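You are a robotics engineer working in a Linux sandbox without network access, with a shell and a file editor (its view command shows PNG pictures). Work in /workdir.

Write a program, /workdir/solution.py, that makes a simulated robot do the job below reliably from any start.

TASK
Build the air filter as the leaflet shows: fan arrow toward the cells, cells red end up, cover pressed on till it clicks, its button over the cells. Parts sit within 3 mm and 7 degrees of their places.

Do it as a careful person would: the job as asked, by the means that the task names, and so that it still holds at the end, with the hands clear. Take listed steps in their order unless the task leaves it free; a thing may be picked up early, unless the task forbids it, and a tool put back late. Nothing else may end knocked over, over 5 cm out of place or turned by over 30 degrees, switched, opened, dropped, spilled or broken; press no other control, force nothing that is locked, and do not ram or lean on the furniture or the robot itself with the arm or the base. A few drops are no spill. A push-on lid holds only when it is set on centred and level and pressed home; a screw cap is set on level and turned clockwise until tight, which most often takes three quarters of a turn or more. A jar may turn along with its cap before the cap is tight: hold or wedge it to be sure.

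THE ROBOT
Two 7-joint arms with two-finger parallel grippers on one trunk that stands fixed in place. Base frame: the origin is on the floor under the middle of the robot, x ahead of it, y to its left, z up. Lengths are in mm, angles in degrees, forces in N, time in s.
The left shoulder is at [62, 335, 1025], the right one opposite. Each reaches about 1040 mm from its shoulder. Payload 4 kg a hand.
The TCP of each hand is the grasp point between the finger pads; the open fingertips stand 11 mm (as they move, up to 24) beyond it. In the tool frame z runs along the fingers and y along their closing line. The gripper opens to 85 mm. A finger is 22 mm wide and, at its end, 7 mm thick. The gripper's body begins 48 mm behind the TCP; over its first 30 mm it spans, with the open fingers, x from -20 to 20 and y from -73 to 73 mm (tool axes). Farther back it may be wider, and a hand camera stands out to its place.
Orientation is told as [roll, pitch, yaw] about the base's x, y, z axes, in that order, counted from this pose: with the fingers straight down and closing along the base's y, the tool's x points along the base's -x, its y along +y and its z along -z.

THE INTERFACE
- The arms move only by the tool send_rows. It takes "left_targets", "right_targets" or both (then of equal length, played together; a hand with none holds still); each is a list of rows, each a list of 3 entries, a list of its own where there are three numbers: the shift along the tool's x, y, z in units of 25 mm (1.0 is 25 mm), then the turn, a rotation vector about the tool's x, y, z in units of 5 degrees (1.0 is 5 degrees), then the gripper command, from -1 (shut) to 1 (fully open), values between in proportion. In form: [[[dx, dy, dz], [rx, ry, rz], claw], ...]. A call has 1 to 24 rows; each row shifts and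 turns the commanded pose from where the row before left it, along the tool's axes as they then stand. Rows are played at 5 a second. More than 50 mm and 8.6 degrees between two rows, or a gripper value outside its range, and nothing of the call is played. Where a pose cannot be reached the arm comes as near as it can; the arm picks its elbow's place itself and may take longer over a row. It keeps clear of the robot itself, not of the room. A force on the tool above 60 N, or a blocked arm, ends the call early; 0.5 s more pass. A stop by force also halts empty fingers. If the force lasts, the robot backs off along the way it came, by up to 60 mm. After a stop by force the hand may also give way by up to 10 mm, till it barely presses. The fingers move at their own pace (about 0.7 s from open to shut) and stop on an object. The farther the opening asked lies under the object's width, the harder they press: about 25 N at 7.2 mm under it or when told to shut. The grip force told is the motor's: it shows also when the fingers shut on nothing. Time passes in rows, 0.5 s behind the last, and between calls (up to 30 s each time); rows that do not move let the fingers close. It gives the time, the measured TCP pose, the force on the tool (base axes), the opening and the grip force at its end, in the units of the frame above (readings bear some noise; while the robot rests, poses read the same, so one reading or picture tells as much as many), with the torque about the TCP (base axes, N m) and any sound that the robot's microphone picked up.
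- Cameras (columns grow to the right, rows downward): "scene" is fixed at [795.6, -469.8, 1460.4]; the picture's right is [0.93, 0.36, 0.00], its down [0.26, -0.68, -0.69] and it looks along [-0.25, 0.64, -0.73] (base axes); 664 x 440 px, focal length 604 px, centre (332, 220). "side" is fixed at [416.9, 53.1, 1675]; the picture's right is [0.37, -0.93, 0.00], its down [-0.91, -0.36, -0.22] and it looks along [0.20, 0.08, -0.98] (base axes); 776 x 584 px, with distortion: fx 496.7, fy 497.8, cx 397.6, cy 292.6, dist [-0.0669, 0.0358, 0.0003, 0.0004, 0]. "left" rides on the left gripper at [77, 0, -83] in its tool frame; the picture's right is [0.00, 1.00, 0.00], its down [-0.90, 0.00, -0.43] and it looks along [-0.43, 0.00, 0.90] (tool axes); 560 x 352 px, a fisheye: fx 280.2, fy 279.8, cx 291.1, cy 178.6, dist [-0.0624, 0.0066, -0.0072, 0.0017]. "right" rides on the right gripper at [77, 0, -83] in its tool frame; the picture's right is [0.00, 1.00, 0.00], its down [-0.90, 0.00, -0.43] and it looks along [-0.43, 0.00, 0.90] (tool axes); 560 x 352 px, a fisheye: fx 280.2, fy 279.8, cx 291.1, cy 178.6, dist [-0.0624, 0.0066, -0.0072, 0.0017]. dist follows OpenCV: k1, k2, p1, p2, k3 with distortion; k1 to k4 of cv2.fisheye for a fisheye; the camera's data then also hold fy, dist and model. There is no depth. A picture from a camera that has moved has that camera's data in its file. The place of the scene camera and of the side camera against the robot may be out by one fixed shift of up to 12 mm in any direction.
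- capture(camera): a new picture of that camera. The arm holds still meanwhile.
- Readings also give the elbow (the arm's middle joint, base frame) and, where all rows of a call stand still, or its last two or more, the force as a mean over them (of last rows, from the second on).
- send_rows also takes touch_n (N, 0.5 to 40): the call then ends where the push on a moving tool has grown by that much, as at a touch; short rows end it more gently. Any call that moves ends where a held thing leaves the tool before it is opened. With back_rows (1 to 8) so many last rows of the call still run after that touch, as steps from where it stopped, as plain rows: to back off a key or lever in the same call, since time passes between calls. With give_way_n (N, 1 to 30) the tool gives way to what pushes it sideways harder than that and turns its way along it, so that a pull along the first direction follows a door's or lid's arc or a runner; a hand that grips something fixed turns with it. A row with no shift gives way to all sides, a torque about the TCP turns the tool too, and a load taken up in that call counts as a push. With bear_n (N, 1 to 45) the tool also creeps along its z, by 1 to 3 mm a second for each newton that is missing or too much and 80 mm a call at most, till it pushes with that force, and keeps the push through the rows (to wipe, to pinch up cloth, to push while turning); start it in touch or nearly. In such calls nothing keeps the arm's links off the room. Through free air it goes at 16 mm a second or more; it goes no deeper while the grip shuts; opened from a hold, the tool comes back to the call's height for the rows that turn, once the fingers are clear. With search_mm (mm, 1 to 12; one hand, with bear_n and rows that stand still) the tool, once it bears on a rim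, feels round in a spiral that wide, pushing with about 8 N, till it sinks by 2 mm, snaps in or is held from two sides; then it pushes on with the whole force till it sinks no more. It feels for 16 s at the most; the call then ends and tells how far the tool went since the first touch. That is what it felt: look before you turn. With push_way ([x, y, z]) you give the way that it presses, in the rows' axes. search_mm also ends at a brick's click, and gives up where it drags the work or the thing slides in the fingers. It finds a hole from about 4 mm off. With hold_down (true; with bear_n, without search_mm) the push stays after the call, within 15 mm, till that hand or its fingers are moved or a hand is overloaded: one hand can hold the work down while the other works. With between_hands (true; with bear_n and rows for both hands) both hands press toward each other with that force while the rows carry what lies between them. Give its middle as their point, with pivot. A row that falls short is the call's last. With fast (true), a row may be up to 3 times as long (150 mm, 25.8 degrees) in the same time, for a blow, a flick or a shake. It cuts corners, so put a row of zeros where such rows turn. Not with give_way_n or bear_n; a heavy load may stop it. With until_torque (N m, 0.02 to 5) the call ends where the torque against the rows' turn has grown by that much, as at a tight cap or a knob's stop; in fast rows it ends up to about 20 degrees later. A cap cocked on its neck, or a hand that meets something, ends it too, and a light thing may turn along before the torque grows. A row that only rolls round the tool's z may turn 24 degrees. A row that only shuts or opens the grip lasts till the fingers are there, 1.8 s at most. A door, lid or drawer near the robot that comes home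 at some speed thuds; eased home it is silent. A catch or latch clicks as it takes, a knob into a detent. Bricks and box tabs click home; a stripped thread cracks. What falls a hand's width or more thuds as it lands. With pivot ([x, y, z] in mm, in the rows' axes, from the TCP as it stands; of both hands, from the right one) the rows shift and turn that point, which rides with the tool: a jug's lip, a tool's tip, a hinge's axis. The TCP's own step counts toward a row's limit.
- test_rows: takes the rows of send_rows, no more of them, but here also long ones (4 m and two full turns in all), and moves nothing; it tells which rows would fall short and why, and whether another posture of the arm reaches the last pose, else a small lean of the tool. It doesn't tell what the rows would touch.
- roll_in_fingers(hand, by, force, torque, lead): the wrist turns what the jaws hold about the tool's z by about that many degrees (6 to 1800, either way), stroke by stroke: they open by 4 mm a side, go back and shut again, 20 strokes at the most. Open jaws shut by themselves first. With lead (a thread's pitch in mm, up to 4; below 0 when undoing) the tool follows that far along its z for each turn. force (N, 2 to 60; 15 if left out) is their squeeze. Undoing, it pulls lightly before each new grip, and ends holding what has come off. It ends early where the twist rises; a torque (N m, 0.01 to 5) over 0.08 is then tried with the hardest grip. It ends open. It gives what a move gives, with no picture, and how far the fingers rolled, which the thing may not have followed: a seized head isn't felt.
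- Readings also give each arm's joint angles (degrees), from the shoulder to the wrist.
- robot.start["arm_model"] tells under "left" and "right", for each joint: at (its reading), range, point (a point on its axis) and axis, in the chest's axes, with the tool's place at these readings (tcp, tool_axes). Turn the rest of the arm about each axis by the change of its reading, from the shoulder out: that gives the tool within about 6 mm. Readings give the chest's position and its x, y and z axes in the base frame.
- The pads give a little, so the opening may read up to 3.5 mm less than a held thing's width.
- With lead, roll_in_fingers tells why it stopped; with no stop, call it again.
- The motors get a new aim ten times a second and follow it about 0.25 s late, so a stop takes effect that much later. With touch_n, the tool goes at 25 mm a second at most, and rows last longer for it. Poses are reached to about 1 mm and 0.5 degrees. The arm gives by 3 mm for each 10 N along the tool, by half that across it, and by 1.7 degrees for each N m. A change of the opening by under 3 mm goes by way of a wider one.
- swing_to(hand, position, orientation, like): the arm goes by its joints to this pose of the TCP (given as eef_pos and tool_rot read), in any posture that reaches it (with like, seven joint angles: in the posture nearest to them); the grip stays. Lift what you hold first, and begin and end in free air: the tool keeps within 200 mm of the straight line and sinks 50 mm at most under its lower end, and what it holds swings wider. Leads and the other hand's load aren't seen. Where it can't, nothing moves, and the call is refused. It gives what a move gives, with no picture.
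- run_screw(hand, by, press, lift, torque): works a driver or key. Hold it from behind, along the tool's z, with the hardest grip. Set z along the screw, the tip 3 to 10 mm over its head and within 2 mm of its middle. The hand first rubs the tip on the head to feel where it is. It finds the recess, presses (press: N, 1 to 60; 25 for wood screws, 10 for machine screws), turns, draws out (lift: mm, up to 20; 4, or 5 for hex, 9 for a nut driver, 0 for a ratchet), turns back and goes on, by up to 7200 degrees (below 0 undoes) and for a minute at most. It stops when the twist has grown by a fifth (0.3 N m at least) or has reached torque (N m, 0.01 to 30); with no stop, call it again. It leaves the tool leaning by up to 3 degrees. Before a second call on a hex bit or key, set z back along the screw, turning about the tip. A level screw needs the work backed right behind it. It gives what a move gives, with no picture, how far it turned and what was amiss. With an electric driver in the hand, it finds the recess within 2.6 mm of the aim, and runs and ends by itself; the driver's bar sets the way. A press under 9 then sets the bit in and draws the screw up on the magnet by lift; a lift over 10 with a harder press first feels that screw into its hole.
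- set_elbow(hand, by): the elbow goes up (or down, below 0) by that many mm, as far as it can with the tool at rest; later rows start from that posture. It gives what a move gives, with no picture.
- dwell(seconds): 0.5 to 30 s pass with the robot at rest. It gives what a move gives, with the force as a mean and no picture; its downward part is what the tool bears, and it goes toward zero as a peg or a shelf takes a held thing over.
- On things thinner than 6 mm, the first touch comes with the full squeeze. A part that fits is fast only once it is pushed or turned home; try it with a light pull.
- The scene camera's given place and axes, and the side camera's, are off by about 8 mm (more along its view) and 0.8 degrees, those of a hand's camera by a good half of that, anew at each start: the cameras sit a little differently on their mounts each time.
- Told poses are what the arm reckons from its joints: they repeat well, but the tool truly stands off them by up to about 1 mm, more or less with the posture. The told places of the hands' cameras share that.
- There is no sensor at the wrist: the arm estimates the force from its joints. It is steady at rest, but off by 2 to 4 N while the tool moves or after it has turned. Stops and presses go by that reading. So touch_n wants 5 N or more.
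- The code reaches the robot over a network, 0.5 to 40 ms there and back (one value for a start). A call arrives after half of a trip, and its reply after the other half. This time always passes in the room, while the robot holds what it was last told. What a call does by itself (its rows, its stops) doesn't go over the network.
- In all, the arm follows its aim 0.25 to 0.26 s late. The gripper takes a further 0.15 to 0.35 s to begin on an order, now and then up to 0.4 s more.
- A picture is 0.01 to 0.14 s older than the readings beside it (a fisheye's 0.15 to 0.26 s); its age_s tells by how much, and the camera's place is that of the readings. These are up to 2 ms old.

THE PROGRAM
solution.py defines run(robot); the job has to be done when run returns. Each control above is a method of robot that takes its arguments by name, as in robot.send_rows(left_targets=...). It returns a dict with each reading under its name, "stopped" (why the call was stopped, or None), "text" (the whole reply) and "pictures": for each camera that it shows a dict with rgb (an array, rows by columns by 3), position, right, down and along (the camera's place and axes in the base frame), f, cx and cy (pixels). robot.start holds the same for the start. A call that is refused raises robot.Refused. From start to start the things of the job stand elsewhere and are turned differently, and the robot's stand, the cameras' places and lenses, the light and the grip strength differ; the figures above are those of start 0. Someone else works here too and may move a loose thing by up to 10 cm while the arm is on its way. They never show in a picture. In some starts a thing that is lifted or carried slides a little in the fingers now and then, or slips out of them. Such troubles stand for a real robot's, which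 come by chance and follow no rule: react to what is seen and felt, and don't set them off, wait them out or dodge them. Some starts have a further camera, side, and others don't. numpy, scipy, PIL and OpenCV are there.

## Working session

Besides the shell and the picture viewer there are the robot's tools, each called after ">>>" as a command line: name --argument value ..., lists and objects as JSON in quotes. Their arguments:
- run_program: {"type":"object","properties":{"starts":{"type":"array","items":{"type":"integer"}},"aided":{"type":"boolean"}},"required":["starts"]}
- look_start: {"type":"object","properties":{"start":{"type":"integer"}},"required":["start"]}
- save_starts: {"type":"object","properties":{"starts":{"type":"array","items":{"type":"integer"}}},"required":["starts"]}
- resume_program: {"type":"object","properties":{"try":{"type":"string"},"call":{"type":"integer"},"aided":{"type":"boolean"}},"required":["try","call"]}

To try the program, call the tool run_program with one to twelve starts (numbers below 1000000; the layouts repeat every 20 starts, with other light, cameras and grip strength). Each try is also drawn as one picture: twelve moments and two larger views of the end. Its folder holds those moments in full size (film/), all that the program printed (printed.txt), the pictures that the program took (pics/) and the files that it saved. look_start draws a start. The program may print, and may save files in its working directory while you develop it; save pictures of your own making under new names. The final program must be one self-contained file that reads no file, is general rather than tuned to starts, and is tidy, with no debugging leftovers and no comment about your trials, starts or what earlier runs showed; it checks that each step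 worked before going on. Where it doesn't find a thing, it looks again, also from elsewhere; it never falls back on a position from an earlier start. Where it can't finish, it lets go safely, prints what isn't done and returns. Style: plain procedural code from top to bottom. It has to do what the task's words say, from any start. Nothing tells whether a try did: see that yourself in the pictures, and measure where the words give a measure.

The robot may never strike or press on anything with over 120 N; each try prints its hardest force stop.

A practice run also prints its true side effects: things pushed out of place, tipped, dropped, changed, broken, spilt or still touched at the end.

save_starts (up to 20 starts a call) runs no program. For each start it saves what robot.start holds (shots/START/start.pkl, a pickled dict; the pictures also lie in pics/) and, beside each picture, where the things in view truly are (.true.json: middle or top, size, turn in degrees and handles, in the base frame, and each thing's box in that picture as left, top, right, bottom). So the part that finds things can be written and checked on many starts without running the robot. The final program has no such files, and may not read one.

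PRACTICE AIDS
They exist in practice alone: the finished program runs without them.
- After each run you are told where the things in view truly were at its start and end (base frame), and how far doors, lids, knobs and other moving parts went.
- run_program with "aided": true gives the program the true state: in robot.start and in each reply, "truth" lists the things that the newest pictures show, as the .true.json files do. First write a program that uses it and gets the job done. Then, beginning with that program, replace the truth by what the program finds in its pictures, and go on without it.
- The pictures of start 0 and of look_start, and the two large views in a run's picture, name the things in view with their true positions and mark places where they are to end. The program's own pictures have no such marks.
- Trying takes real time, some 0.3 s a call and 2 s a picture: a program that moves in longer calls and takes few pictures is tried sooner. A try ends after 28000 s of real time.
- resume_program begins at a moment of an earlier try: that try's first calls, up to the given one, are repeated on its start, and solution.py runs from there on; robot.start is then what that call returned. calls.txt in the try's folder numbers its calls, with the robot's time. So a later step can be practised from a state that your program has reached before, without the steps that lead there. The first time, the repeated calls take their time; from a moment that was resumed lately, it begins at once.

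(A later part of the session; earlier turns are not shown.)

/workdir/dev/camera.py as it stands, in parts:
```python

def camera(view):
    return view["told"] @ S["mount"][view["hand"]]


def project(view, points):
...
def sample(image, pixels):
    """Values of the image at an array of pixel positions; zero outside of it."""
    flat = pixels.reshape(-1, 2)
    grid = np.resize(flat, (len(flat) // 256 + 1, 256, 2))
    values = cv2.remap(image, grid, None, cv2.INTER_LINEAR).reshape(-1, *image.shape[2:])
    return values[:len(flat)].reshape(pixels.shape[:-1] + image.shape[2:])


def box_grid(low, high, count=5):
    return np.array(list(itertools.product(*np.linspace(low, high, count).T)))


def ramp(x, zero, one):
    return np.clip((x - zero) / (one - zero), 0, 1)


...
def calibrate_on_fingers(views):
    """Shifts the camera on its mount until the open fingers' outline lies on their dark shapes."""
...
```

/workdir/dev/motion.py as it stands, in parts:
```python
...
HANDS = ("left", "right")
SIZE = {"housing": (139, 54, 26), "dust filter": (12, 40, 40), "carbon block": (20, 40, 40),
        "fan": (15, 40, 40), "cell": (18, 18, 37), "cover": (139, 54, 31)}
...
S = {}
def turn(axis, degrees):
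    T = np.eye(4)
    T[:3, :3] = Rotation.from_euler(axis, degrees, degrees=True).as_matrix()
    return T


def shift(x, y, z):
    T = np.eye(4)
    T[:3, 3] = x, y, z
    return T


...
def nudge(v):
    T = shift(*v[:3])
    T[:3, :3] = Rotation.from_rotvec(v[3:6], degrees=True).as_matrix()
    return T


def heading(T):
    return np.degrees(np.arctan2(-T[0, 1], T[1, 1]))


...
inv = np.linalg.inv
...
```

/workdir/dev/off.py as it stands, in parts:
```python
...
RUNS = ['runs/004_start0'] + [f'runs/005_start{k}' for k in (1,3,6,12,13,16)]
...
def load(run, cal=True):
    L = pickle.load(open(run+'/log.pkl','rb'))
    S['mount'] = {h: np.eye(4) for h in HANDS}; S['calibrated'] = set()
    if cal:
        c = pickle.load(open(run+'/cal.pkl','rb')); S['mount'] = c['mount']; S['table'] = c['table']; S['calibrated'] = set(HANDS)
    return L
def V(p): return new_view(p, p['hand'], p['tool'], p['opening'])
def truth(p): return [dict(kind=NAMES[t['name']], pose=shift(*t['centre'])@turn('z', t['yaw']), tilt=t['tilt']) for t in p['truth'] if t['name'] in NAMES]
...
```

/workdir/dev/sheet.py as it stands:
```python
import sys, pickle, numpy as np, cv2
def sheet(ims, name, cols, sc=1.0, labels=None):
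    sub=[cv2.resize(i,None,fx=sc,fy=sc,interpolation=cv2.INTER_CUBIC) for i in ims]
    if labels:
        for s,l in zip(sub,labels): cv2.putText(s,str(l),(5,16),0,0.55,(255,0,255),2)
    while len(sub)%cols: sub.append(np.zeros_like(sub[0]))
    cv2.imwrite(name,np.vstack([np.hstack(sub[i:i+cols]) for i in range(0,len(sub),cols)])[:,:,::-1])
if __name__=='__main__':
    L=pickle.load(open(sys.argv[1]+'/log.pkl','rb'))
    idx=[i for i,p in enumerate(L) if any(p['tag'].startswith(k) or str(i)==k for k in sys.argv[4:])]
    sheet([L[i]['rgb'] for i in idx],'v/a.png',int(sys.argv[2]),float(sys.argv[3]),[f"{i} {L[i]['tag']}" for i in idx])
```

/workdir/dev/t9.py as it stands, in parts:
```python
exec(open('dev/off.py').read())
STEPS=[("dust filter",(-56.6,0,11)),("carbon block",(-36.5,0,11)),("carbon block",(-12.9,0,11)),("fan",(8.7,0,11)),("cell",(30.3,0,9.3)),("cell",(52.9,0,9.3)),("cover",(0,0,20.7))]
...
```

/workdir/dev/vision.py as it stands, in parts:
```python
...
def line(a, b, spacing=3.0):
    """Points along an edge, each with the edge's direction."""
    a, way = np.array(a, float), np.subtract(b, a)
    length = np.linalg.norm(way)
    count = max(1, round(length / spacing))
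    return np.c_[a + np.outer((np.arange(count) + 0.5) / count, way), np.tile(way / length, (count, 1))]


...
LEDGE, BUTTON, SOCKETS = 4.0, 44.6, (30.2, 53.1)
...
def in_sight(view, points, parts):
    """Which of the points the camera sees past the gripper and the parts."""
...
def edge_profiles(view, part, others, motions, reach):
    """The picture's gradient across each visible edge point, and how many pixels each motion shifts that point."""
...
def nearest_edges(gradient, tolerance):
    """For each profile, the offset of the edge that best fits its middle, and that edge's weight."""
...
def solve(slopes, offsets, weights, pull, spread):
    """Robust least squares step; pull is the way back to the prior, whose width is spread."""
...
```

```bash
cd /workdir && cat dev/layouts.py; python - <<'E'
import json,glob,numpy as np
for s in range(20):
    T={}
    for f in glob.glob(f'shots/{s}/pics/*.true.json'):
        d=json.load(open(f)); d=d if isinstance(d,list) else d.get('things',d)
        for t in d: T[(t['name'],tuple(t.get('centre',t.get('top',[0]))))]=t
    o=[(t['name'][:10],t['centre'],t['size'],t['yaw'],t['tilt']) for t in T.values() if not any(k in t['name'] for k in ('housing','dust','carbon','fan','cell','cover'))]
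    print(s,[x for x in o if 'air' in x[0]], [(x[0],x[1]) for x in o if 'air' not in x[0]])
E
```

```text
import pickle, json, numpy as np, glob
import cv2
ims=[]
for n in range(20):
    T={}
    for f in glob.glob(f'shots/{n}/pics/*.true.json'):
        j=json.load(open(f)); j=j if isinstance(j,list) else j.get('things',j)
        for t in j: T[(t['name'],tuple(t.get('centre',[0])))]=t
    st=pickle.load(open(f'shots/{n}/start.pkl','rb'))
    im=np.full((300,330,3),255,np.uint8)
    P=lambda x,y:(int(165-y*0.3),int(330-(x-100)*0.3))
    for t in T.values():
        if 'size' not in t or 'yaw' not in t: continue
        c=t['centre']; s=t['size']; a=np.radians(t['yaw'])
        R=np.array([[np.cos(a),-np.sin(a)],[np.sin(a),np.cos(a)]])
        pts=np.array([P(*(c[:2]+R@np.array([i*s[0]/2,j*s[1]/2]))) for i,j in((1,1),(1,-1),(-1,-1),(-1,1))])
        col={'filter housing':(128,128,0),'filter cover':(0,140,255),'air filter leaflet':(0,0,255)}.get(t['name'],(0,0,0) if any(k in t['name'] for k in('filter','carbon','cell')) else (180,180,180))
        cv2.polylines(im,[pts],True,col,1)
        if 'leaf' in t['name']: print(n,c,t['yaw'], st['left_eef_pos'], st['right_eef_pos'])
    for s in(1,-1):
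        cv2.circle(im,P(60,335*s),int(722*0.3),(0,200,0),1)
        cv2.circle(im,P(*st['left_eef_pos' if s>0 else 'right_eef_pos'][:2]),3,(255,0,0),-1)
    cv2.circle(im,P(600,0),2,(255,0,255),-1)
    cv2.putText(im,str(n),(5,15),0,0.5,(0,0,0)); cv2.rectangle(im,(0,0),(329,299),(0,0,0)); ims.append(im)
cv2.imwrite('v/a.png',np.vstack([np.hstack(ims[i:i+5]) for i in range(0,20,5)]))Traceback (most recent call last):
  File "<stdin>", line 7, in <module>
KeyError: 'size'
```

```bash
cd /workdir && python dev/layouts.py | cut -c1-40 | sort -n -u; python - <<'E'
import json
for t in (lambda j: j if isinstance(j,list) else j.get('things',j))(json.load(open('shots/0/pics/000_side.true.json'))):
    if 'leaf' in t['name']: print(t)
E
```

```text
0 [854.0, 303.0, 863.0] -45.0 [567.6, 32
1 [820.0, 282.0, 863.0] -36.0 [474.4, 26
2 [791.0, 251.0, 863.0] -47.0 [514.8, 17
5 [779.0, 264.0, 863.0] -53.0 [482.1, 25
6 [809.0, 262.0, 863.0] -48.0 [513.2, 17
7 [824.0, 227.0, 863.0] -50.0 [530.0, 12
8 [822.0, 290.0, 863.0] -51.0 [545.7, 34
9 [785.0, 257.0, 863.0] -57.0 [453.0, 78
10 [742.0, 233.0, 863.0] -41.0 [507.4, 1
11 [851.0, 351.0, 863.0] -44.0 [492.8, 2
14 [851.0, 328.0, 863.0] -45.0 [494.4, 2
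16 [816.0, 287.0, 863.0] -48.0 [529.6, 1
18 [834.0, 298.0, 863.0] -45.0 [512.9, 1
19 [838.0, 324.0, 863.0] -48.0 [534.4, 2
{'name': 'air filter leaflet', 'centre': [854.0, 303.0, 863.0], 'size': [420.0, 193.0, 265.0], 'yaw': -45.0, 'tilt': 0, 'foot_top_z': [730.0, 995.0], 'box': [222, 7, 477, 233]}
```

View /workdir/v/a.png

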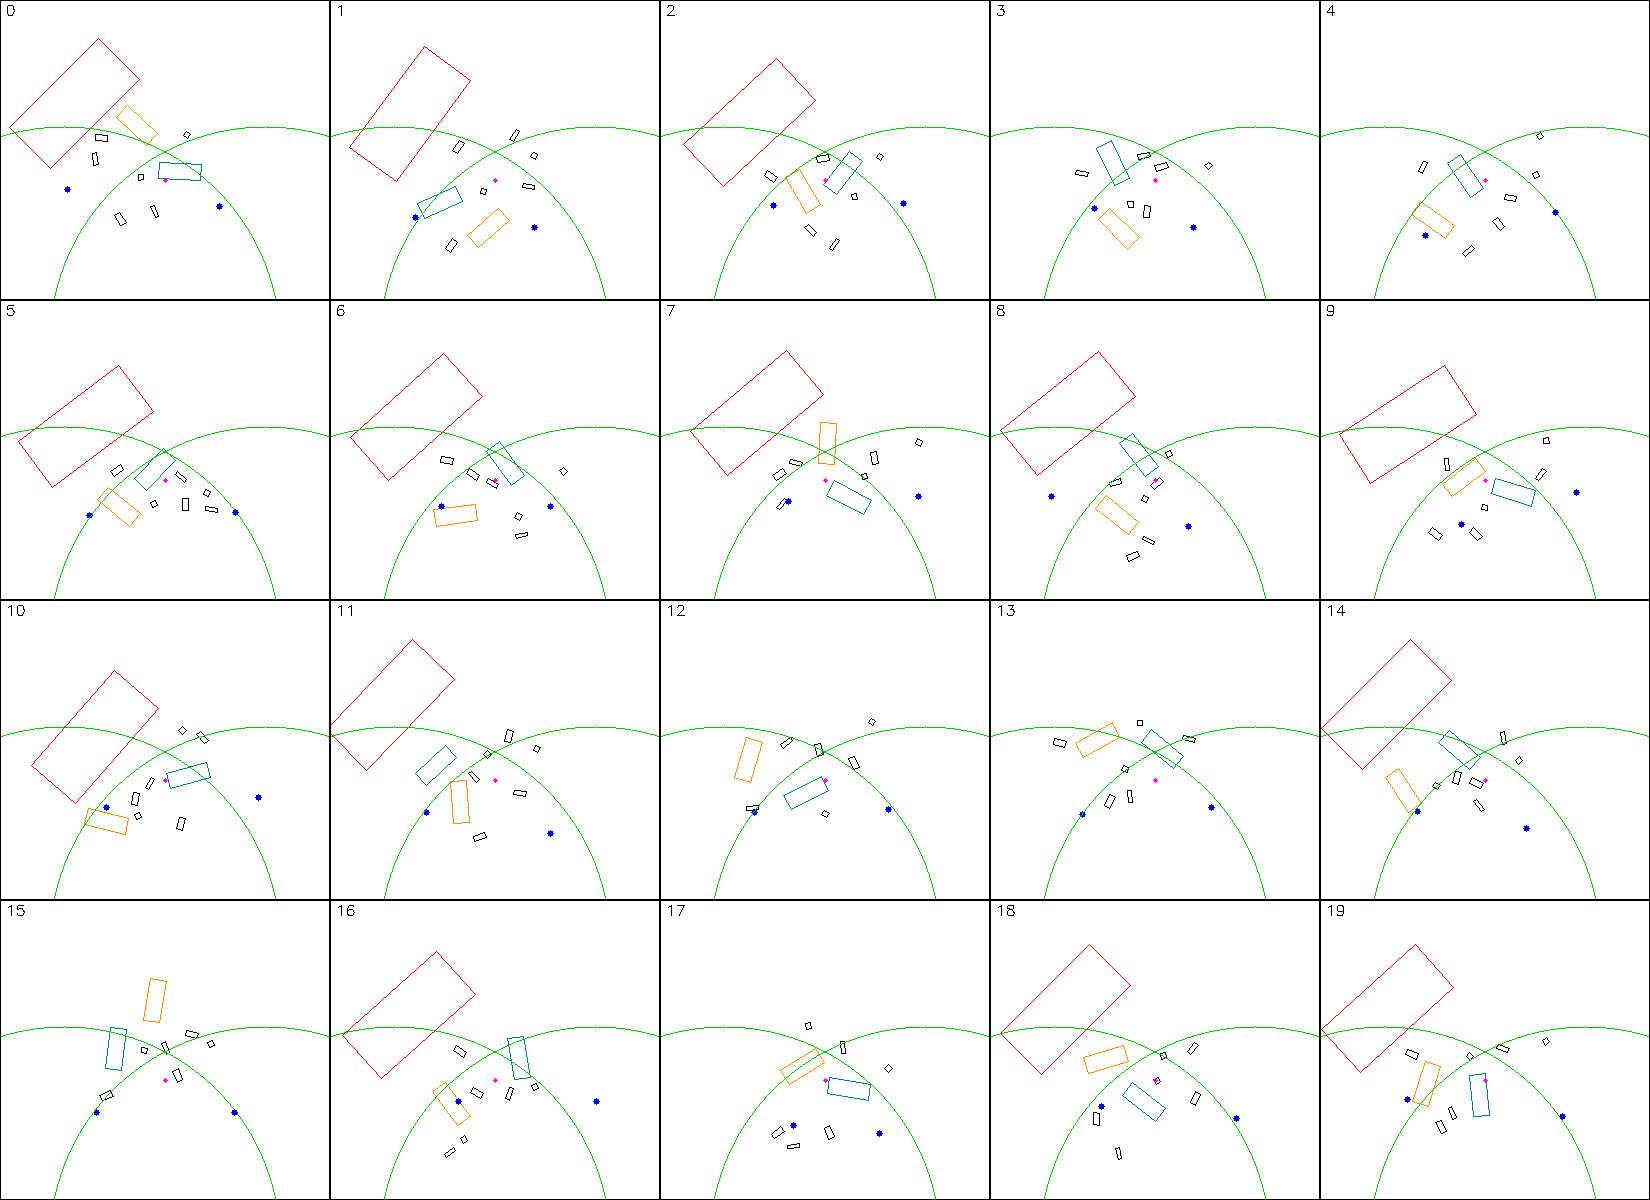

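```bash
cd /workdir && python - <<'E'
import json,numpy as np,cv2
c=json.load(open('start0/pics/000_side.json'))
K=np.array([[c['f'],0,c['cx']],[0,c['fy'],c['cy']],[0,0,1]])
def hit(u,z):
    x,y=cv2.undistortPoints(np.array([[u]],float),K,np.array(c['dist']))[0,0]
    d=x*np.array(c['right'])+y*np.array(c['down'])+np.array(c['along']); p=np.array(c['position'])
    return p+d*(z-p[2])/d[2]
a,b=hit((461,9),995),hit((475,160),730); n=np.array([1,1,0])/2**.5
print(a,b,(a-b)@n, (np.array([854,303,0])-b)@n)
E
```

```text
[1038.05565795  186.67190912  995.        ] [933.92189097  83.89764163 730.        ] 146.30607425651834 98.41545230866315
```

```bash
cd /workdir && cat > dev/t10.py <<'E'
exec(open('dev/off.py').read())
def nearest(T,kind,p): 
    c=[q for q in T if q['kind']==kind]
    return min(c,key=lambda q:np.linalg.norm(q['pose'][:3,3]-p)) if c else None
def adjust2(views, parts, st, cw, reaches=(5,4,3,2,2)):
    spread = np.r_[[st, st, st, 0.5, 0.5, 0.5] * 2, 3, [3, 3, 4] * len(parts)]
    total=0*spread
    for reach in reaches:
        rows = []
        for view, (k, part) in itertools.product(views, enumerate(parts)):
            eye, middle, first = camera(view), shift(*part["pose"][:3, 3]), 6 * HANDS.index(view["hand"])
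            motions = [eye @ nudge(-v) @ inv(eye) for v in np.eye(6)] + [middle @ nudge(v) @ inv(middle) for v in np.eye(6)[[2, 0, 1, 5]]]
            gradient, slopes = edge_profiles(view, part, [other for other in parts if other is not part], motions, reach)
            row = np.zeros((len(slopes), len(spread)))
            row[:, np.r_[first:first + 6, 12, 13 + 3 * k:16 + 3 * k]] = slopes
            o,w=nearest_edges(gradient, reach / 2)
            r=np.linalg.norm(S['dbg'][0]-view['centre'],axis=1)/280
            rows.append((row, o, w*0.1*(ramp(r,cw+.15,cw-.15))))
        pull=-total.copy(); pull[12:]=0
        step = solve(*map(np.concatenate, zip(*rows)), pull, spread); total+=step
        for hand, v in zip(HANDS, step[:12].reshape(2, 6)):
            S["mount"][hand] = S["mount"][hand] @ nudge(v)
        S["table"] += step[12]
        for part, (x, y, yaw) in zip(parts, step[13:].reshape(-1, 3)):
            part["pose"] = shift(*part["pose"][:3, 3] + (x, y, step[12])) @ turn("z", yaw) @ shift(*-part["pose"][:3, 3]) @ part["pose"]
R={}
variants=eval(sys.argv[1])
for run in RUNS:
    L=load(run); ref=dict(S['mount']); tab=S['table']; S['mount']={h:np.eye(4) for h in HANDS}; vs=[]
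    for hand in HANDS:
        v=[V(p) for p in L if p['hand']==hand and p['tag']=='survey']; calibrate_on_fingers(v); vs+=v
    fing=dict(S['mount']); low=[V(p) for p in L if p['tag']=='calib']
    T={}
    for p in L[:18]:
        for q in truth(p): T[(q['kind'],tuple(q['pose'][:2,3].round(-0)))]=q
    close=[(p,V(p)) for p in L if p['tag'].split()[0] in('near','grip','hover') or p['tag'] in ('after dust filter','after carbon block','after fan')]
    for var in variants:
        if var=='mat': S['mount']=dict(ref); S['table']=tab
        else:
            S['mount']=dict(fing); S['table']=728
            parts=[fit(dict(kind=q['kind'],pose=shift(*q['pose'][:2,3],728+SIZE[q['kind']][2]/2)@turn('z',heading(q['pose']))),vs,[],(3,3,0,0,0,3)) for q in T.values()]
            adjust2(vs,parts,var[1],var[2]); adjust2(vs+(low if var[0] else []),parts,var[1],var[2])
        R.setdefault((str(var),'table'),[]).append([S['table']-730])
        for p,v in close:
            tag,kind=p['tag'].split(' ',1)
            if tag=='after': kind='housing'
            q=nearest(truth(p),kind,p['tool'][:3,3])
            if q is None or q['tilt']: continue
            f=fit(dict(kind=kind,pose=shift(*q['pose'][:2,3],S['table']+SIZE[kind][2]/2)@turn('z',heading(q['pose']))),[v],[o for o in truth(p) if o['kind']!=kind],(2,2,0,0,0,0 if kind=='cell' else 2))
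            R.setdefault((str(var),tag),[]).append((inv(p['tool'])[:3,:3]@(f['pose'][:3,3]-q['pose'][:3,3]))[:2])
for var in variants:
    print(var,' | '.join(f"{t} {np.mean(R[str(var),t],0).round(2)} sd {np.std(R[str(var),t],0).round(2)}" for t in('table','hover','near','grip','after')))
E
(python dev/t10.py "['mat',(1,2,9),(0,2,9),(0,.5,9)]" > v/o1.txt &  python dev/t10.py "[(1,.5,9),(1,.5,.6),(0,.5,.6),(1,2,.6)]" > v/o2.txt; wait); cat v/o1.txt v/o2.txt
```

```text
mat table [0.33] sd [0.2] | hover [-0.03 -0.07] sd [0.81 0.82] | near [ 0.01 -0.01] sd [0.89 0.8 ] | grip [-0.06 -0.12] sd [0.95 0.79] | after [-0.51 -0.22] sd [1.01 0.51]
(1, 2, 9) table [-0.15] sd [1.24] | hover [-0.03 -0.03] sd [0.79 0.83] | near [-0.01  0.06] sd [0.81 0.79] | grip [-0.16 -0.04] sd [0.91 0.72] | after [-0.51 -0.28] sd [0.77 0.54]
(0, 2, 9) table [-1.24] sd [2.04] | hover [-0.57  0.23] sd [0.85 0.84] | near [-0.75  0.38] sd [0.97 0.77] | grip [-0.87  0.37] sd [1.25 0.75] | after [-0.93 -0.13] sd [0.95 0.65]
(0, 0.5, 9) table [-1.06] sd [2.22] | hover [-0.41  0.09] sd [0.96 1.05] | near [-0.53  0.23] sd [1.16 1.03] | grip [-0.56  0.19] sd [1.47 1.13] | after [-0.83 -0.14] sd [1.05 0.84]
(1, 0.5, 9) table [-0.48] sd [1.11] | hover [-0.07 -0.03] sd [0.8  0.89] | near [-0.05  0.05] sd [0.82 0.89] | grip [-0.16 -0.05] sd [1.04 0.84] | after [-0.58 -0.26] sd [0.86 0.62]
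(1, 0.5, 0.6) table [-0.51] sd [1.24] | hover [-0.12 -0.01] sd [0.82 0.93] | near [-0.14  0.07] sd [0.89 0.94] | grip [-0.27 -0.07] sd [1.   0.88] | after [-0.63 -0.24] sd [0.92 0.64]
(0, 0.5, 0.6) table [-1.04] sd [2.23] | hover [-0.38  0.07] sd [0.96 1.06] | near [-0.48  0.12] sd [1.19 1.16] | grip [-0.57  0.17] sd [1.49 1.14] | after [-0.81 -0.14] sd [1.06 0.86]
(1, 2, 0.6) table [-0.18] sd [1.08] | hover [-0.01 -0.05] sd [0.78 0.84] | near [0.03 0.03] sd [0.83 0.79] | grip [-0.06 -0.1 ] sd [0.96 0.74] | after [-0.51 -0.29] sd [0.76 0.55]
```

```bash
cd /workdir && cp dev/motion.py dev/motion_old.py && cp dev/vision.py dev/vision_old.py && cat > dev/motion.py <<'E'
"""Builds the air filter: finds the parts with the hand cameras, sets them into the housing and presses the cover on.

Poses are 4 x 4 matrices in the base frame (mm). A part's frame lies in its middle, with z up when it stands
upright and x toward the cells' end of the filter.
"""
import itertools

import cv2
import numpy as np
from numpy.linalg import inv, norm
from scipy.spatial.transform import Rotation

HANDS = ("left", "right")
SIZE = {"housing": (139, 54, 26), "dust filter": (12, 40, 40), "carbon block": (20, 40, 40),
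        "fan": (15, 40, 40), "cell": (18, 18, 37), "cover": (139, 54, 31)}
STEPS = [("dust filter", (-56.6, 0, 11)), ("carbon block", (-36.5, 0, 11)), ("carbon block", (-12.9, 0, 11)),
         ("fan", (8.6, 0, 11)), ("cell", (30.2, 0, 9.3)), ("cell", (53.0, 0, 9.3)), ("cover", (0, 0, 20.7))]
UPPER_ARM, FOREARM, HAND_LENGTH, REACH = 420.8, 314.4, 309.5, 724.0
LIFT = 62.0
S = {}  # what the program knows of the robot and the table


# ---------------------------------------------------------------- geometry

def turn(axis, degrees):
    T = np.eye(4)
    T[:3, :3] = Rotation.from_euler(axis, degrees, degrees=True).as_matrix()
    return T


def shift(x, y, z):
    T = np.eye(4)
    T[:3, 3] = x, y, z
    return T


def raised(T, height):
    return shift(0, 0, height) @ T


def apply(T, points):
    return np.asarray(points, float) @ T[:3, :3].T + T[:3, 3]


def rotation_vector(T):
    return Rotation.from_matrix(T[:3, :3]).as_rotvec(degrees=True)


def nudge(v):
    T = shift(*v[:3])
    T[:3, :3] = Rotation.from_rotvec(v[3:6], degrees=True).as_matrix()
    return T


def heading(T):
    return np.degrees(np.arctan2(-T[0, 1], T[1, 1]))


def slant(T):
    """Degrees between the pose's z axis and the vertical line."""
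    return np.degrees(np.arccos(min(1, abs(T[2, 2]))))


def wrap(degrees):
    return (degrees + 180) % 360 - 180


def tool_at(position, yaw, lean=0.0):
    return shift(*position) @ turn("z", yaw) @ turn("y", lean + 180)


def box_grid(low, high, count=5):
    return np.array(list(itertools.product(*np.linspace(low, high, count).T)))


def corners(kind, count=2):
    half = np.array(SIZE[kind]) / 2
    return box_grid(-half, half, count)


# ---------------------------------------------------------------- moving the arms

def tool(hand):
    readings = S["readings"]
    return shift(*readings[hand + "_eef_pos"]) @ turn("xyz", readings[hand + "_tool_rot"]) @ turn("y", 180)


def opening(hand):
    return S["readings"][hand + "_width"]


def fingertip(width):
    """How far the fingertips stand beyond the TCP at that opening."""
    return np.interp(width, [19, 41, 56, 70, 85], [24.2, 22.7, 20.2, 16.5, 11.2])


def posture(hand, T):
    """Shoulder-to-wrist distance, wrist bend and wrist twist (0 to 360) with the elbow on top."""
    arm = T[:3, 3] - HAND_LENGTH * T[:3, 2] - S["shoulder"][hand]
    reach = norm(arm)
    along = arm / reach
    up = np.array([0, 0, 1.0]) - along * along[2]
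    cosine = min(1, max(-1, (reach ** 2 + FOREARM ** 2 - UPPER_ARM ** 2) / (2 * reach * FOREARM)))
    x, y, z = (cosine * along - np.sqrt(1 - cosine ** 2) * up / norm(up)) @ T[:3, :3]
    return reach, np.degrees(np.arctan2(np.hypot(x, y), z)), np.degrees(np.arctan2(y, -x)) % 360


def in_reach(hand, T, slack=0.0):
    reach, bend, twist = posture(hand, T)
    return 270 < reach < REACH + slack and 18 - slack < bend < 110 + slack / 2 and abs(twist - 180) < 164 + slack


def pulled_in(hand, T, reach=REACH):
    """The pose moved level toward the shoulder as far as it takes to reach it."""
    arm = T[:3, 3] - HAND_LENGTH * T[:3, 2] - S["shoulder"][hand]
    level = norm(arm[:2])
    excess = max(0.0, level - np.sqrt(reach ** 2 - arm[2] ** 2))
    return shift(*(-excess * arm[:2] / level), 0) @ T


def bearing(hand, position):
    return np.degrees(np.arctan2(*(position - S["shoulder"][hand])[1::-1]))


def facing(hand, position, twist, lean=0.0):
    """A tool pose at that position, with about that wrist twist."""
    return tool_at(position, bearing(hand, position) - twist, lean)


def between(A, B, swing, step):
    """Poses from A to B that turn by swing degrees about the vertical."""
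    rest = rotation_vector(inv(A) @ turn("z", -swing) @ B)
    way = B[:3, 3] - A[:3, 3]
    count = int(max(1, np.ceil(norm(way) / step), np.ceil((abs(swing) + norm(rest)) / 8)))
    poses = []
    for t in np.arange(1, count + 1) / count:
        T = turn("z", swing * t) @ A @ nudge(np.r_[0, 0, 0, rest * t])
        T[:3, 3] = A[:3, 3] + way * t
        poses.append(T)
    return poses


def play(hand, poses, **options):
    """Sends the hand through the poses; False if it was stopped on the way."""
    for first in range(0, len(poses), 24):
        rows = []
        for T in poses[first:first + 24]:
            step = inv(S["aim"][hand]) @ T
            rows.append([(step[:3, 3] / 25).round(5).tolist(), (rotation_vector(step) / 5).round(5).tolist(), S["claw"][hand]])
            S["aim"][hand] = T
        reply = S["robot"].send_rows(**{hand + "_targets": rows}, **options)
        S["readings"].update(reply)
        S["heard"] += " ".join(line for line in reply["text"].splitlines() if "heard" in line)
        if reply["stopped"] or "out of reach" in reply["text"] or "bear_n" in options:
            S["aim"][hand] = tool(hand)
            return False
    return True


def move(hand, T, step=20.0, rest=0, **options):
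    A = S["aim"][hand]
    return play(hand, between(A, T, wrap(heading(T) - heading(A)), step) + [T] * rest, **options)


def travel(hand, T, step=35.0):
    """Moves through free air, turning the way round that the wrist allows, and comes to rest."""
    A = S["aim"][hand]
    twist = 180 + S["readings"][hand + "_joint angles"][6] * (1 if hand == "left" else -1)
    swing = twist - posture(hand, T)[2] + bearing(hand, T[:3, 3]) - bearing(hand, A[:3, 3])
    swing += wrap(heading(T) - heading(A) - swing)
    if abs(swing) < 40:
        poses = between(A, T, swing, step)
    else:
        B, C = (pulled_in(hand, tool_at(P[:3, 3] + (0, 0, min(slant(P), 30)), heading(P)), REACH - 25) for P in (A, T))
        poses = between(A, B, 0, step) + between(B, C, swing, step) + between(C, T, 0, step)
    arrived = play(hand, poses + [T] * 3)
    S["aim"][hand] = tool(hand)
    return arrived


def set_opening(hand, width):
    S["claw"][hand] = float(np.clip(width / 42.5 - 1, -1, 1))
    play(hand, [S["aim"][hand]])


def settle(hand, T, points):
    """Corrects the aim until those points of the tool stand where they would with the tool at T."""
    for _ in range(6):
        if norm((apply(T, points) - apply(tool(hand), points))[:, :2], axis=1).max() < 0.4:
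            break
        miss = inv(tool(hand)) @ T
        move(hand, S["aim"][hand] @ nudge(0.8 * np.r_[miss[:3, 3], rotation_vector(miss)]), rest=1)


def press(hand, newtons, rows, **options):
    play(hand, [S["aim"][hand]] * rows, bear_n=newtons, push_way=(-tool(hand)[2, :3]).tolist(), **options)


def rise(hand, height):
    """Lifts the hand straight up to that height of its TCP, if it is lower."""
    T = S["aim"][hand]
    return T[2, 3] >= height or move(hand, pulled_in(hand, raised(T, height - T[2, 3]), REACH + 5), step=12, rest=3)


def park(hand):
    spot = S["shoulder"][hand] * (1, 1.2, 1) + (330, 0, -15)
    if norm(spot - S["aim"][hand][:3, 3]) > 20:
        travel(hand, facing(hand, spot, np.clip(posture(hand, S["aim"][hand])[2], 40, 320)))


def free_hand(hand):
    """Opens the hand and takes the other one out of its way."""
    park(HANDS[hand == "left"])
    S["claw"][hand] = 1.0
E
python - <<'E'
import re
c=open('/workdir/dev/camera.py').read()
c=c.replace('''def box_grid(low, high, count=5):
    return np.array(list(itertools.product(*np.linspace(low, high, count).T)))


''','')
c=c.replace("\n\ndef camera(view)","\n\n# ---------------------------------------------------------------- the hand cameras\n\ndef camera(view)",1)
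open('/workdir/dev/camera.py','w').write(c)
E
python - <<'E'
# check new posture against the old one
import numpy as np
a={};b={}
exec(open('/workdir/dev/motion_old.py').read(),a); exec(open('/workdir/dev/motion.py').read(),b)
for g in (a,b): g['S']['shoulder']={'left':np.array([60,335,1025.])}
for yaw,lean in((10,0),(100,20),(250,-30)):
    T=a['tool_at']((550,100,780),yaw,lean); print(a['posture']('left',T),b['posture']('left',T))
E
python - <<'E'
import sys; sys.path.insert(0,'/workdir/dev')
import pickle, numpy as np, os
os.chdir('/workdir')
exec(open('dev/off.py').read())
# colour of the contacts
for run in RUNS:
    L=load(run)
    p=[p for p in L if p['tag']=='after dust filter'][0]; v=V(p); H=[q for q in truth(p) if q['kind']=='housing'][0]
    pts=apply(H['pose'],[(x,0,-8.8) for x in SOCKETS]); c=sample(v['image'],project(v,pts)); l=np.log(c+20); ch=l[:,0]-l[:,1]+1j*(l[:,2]-l[:,1])
    print(run,c.round(0).tolist(),np.angle(ch,deg=True).round(0),abs(ch).round(2),in_sight(v,pts,[H]))
E
```

```text
(np.float64(547.2524554536051), np.float64(46.78365992058193), np.float64(324.37800405539303)) (np.float64(547.2524554536051), np.float64(46.78365992058195), np.float64(324.37800405539303))
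(np.float64(491.549704852333), np.float64(33.17554755167726), np.float64(272.85833518649076)) (np.float64(491.549704852333), np.float64(33.175547551677255), np.float64(272.85833518649076))
(np.float64(550.7504323047002), np.float64(55.16791955530598), np.float64(125.34731786349036)) (np.float64(550.7504323047002), np.float64(55.16791955530598), np.float64(125.34731786349036))
runs/004_start0 [[51.0, 82.0, 79.0], [21.0, 41.0, 39.0]] [-175. -176.] [0.37 0.41] [False False]
runs/005_start1 [[29.0, 51.0, 54.0], [13.0, 29.0, 32.0]] [172. 173.] [0.37 0.41] [False False]
runs/005_start3 [[88.0, 68.0, 17.0], [90.0, 72.0, 18.0]] [-77. -79.] [0.9 0.9] [ True  True]
runs/005_start6 [[97.0, 137.0, 136.0], [69.0, 104.0, 104.0]] [-179.  180.] [0.29 0.33] [False False]
runs/005_start12 [[173.0, 142.0, 50.0], [170.0, 141.0, 50.0]] [-78. -79.] [0.86 0.85] [ True  True]
runs/005_start13 [[53.0, 78.0, 73.0], [33.0, 54.0, 51.0]] [-169. -173.] [0.3  0.34] [False False]
runs/005_start16 [[67.0, 103.0, 100.0], [30.0, 53.0, 51.0]] [-176. -175.] [0.35 0.38] [False False]
```

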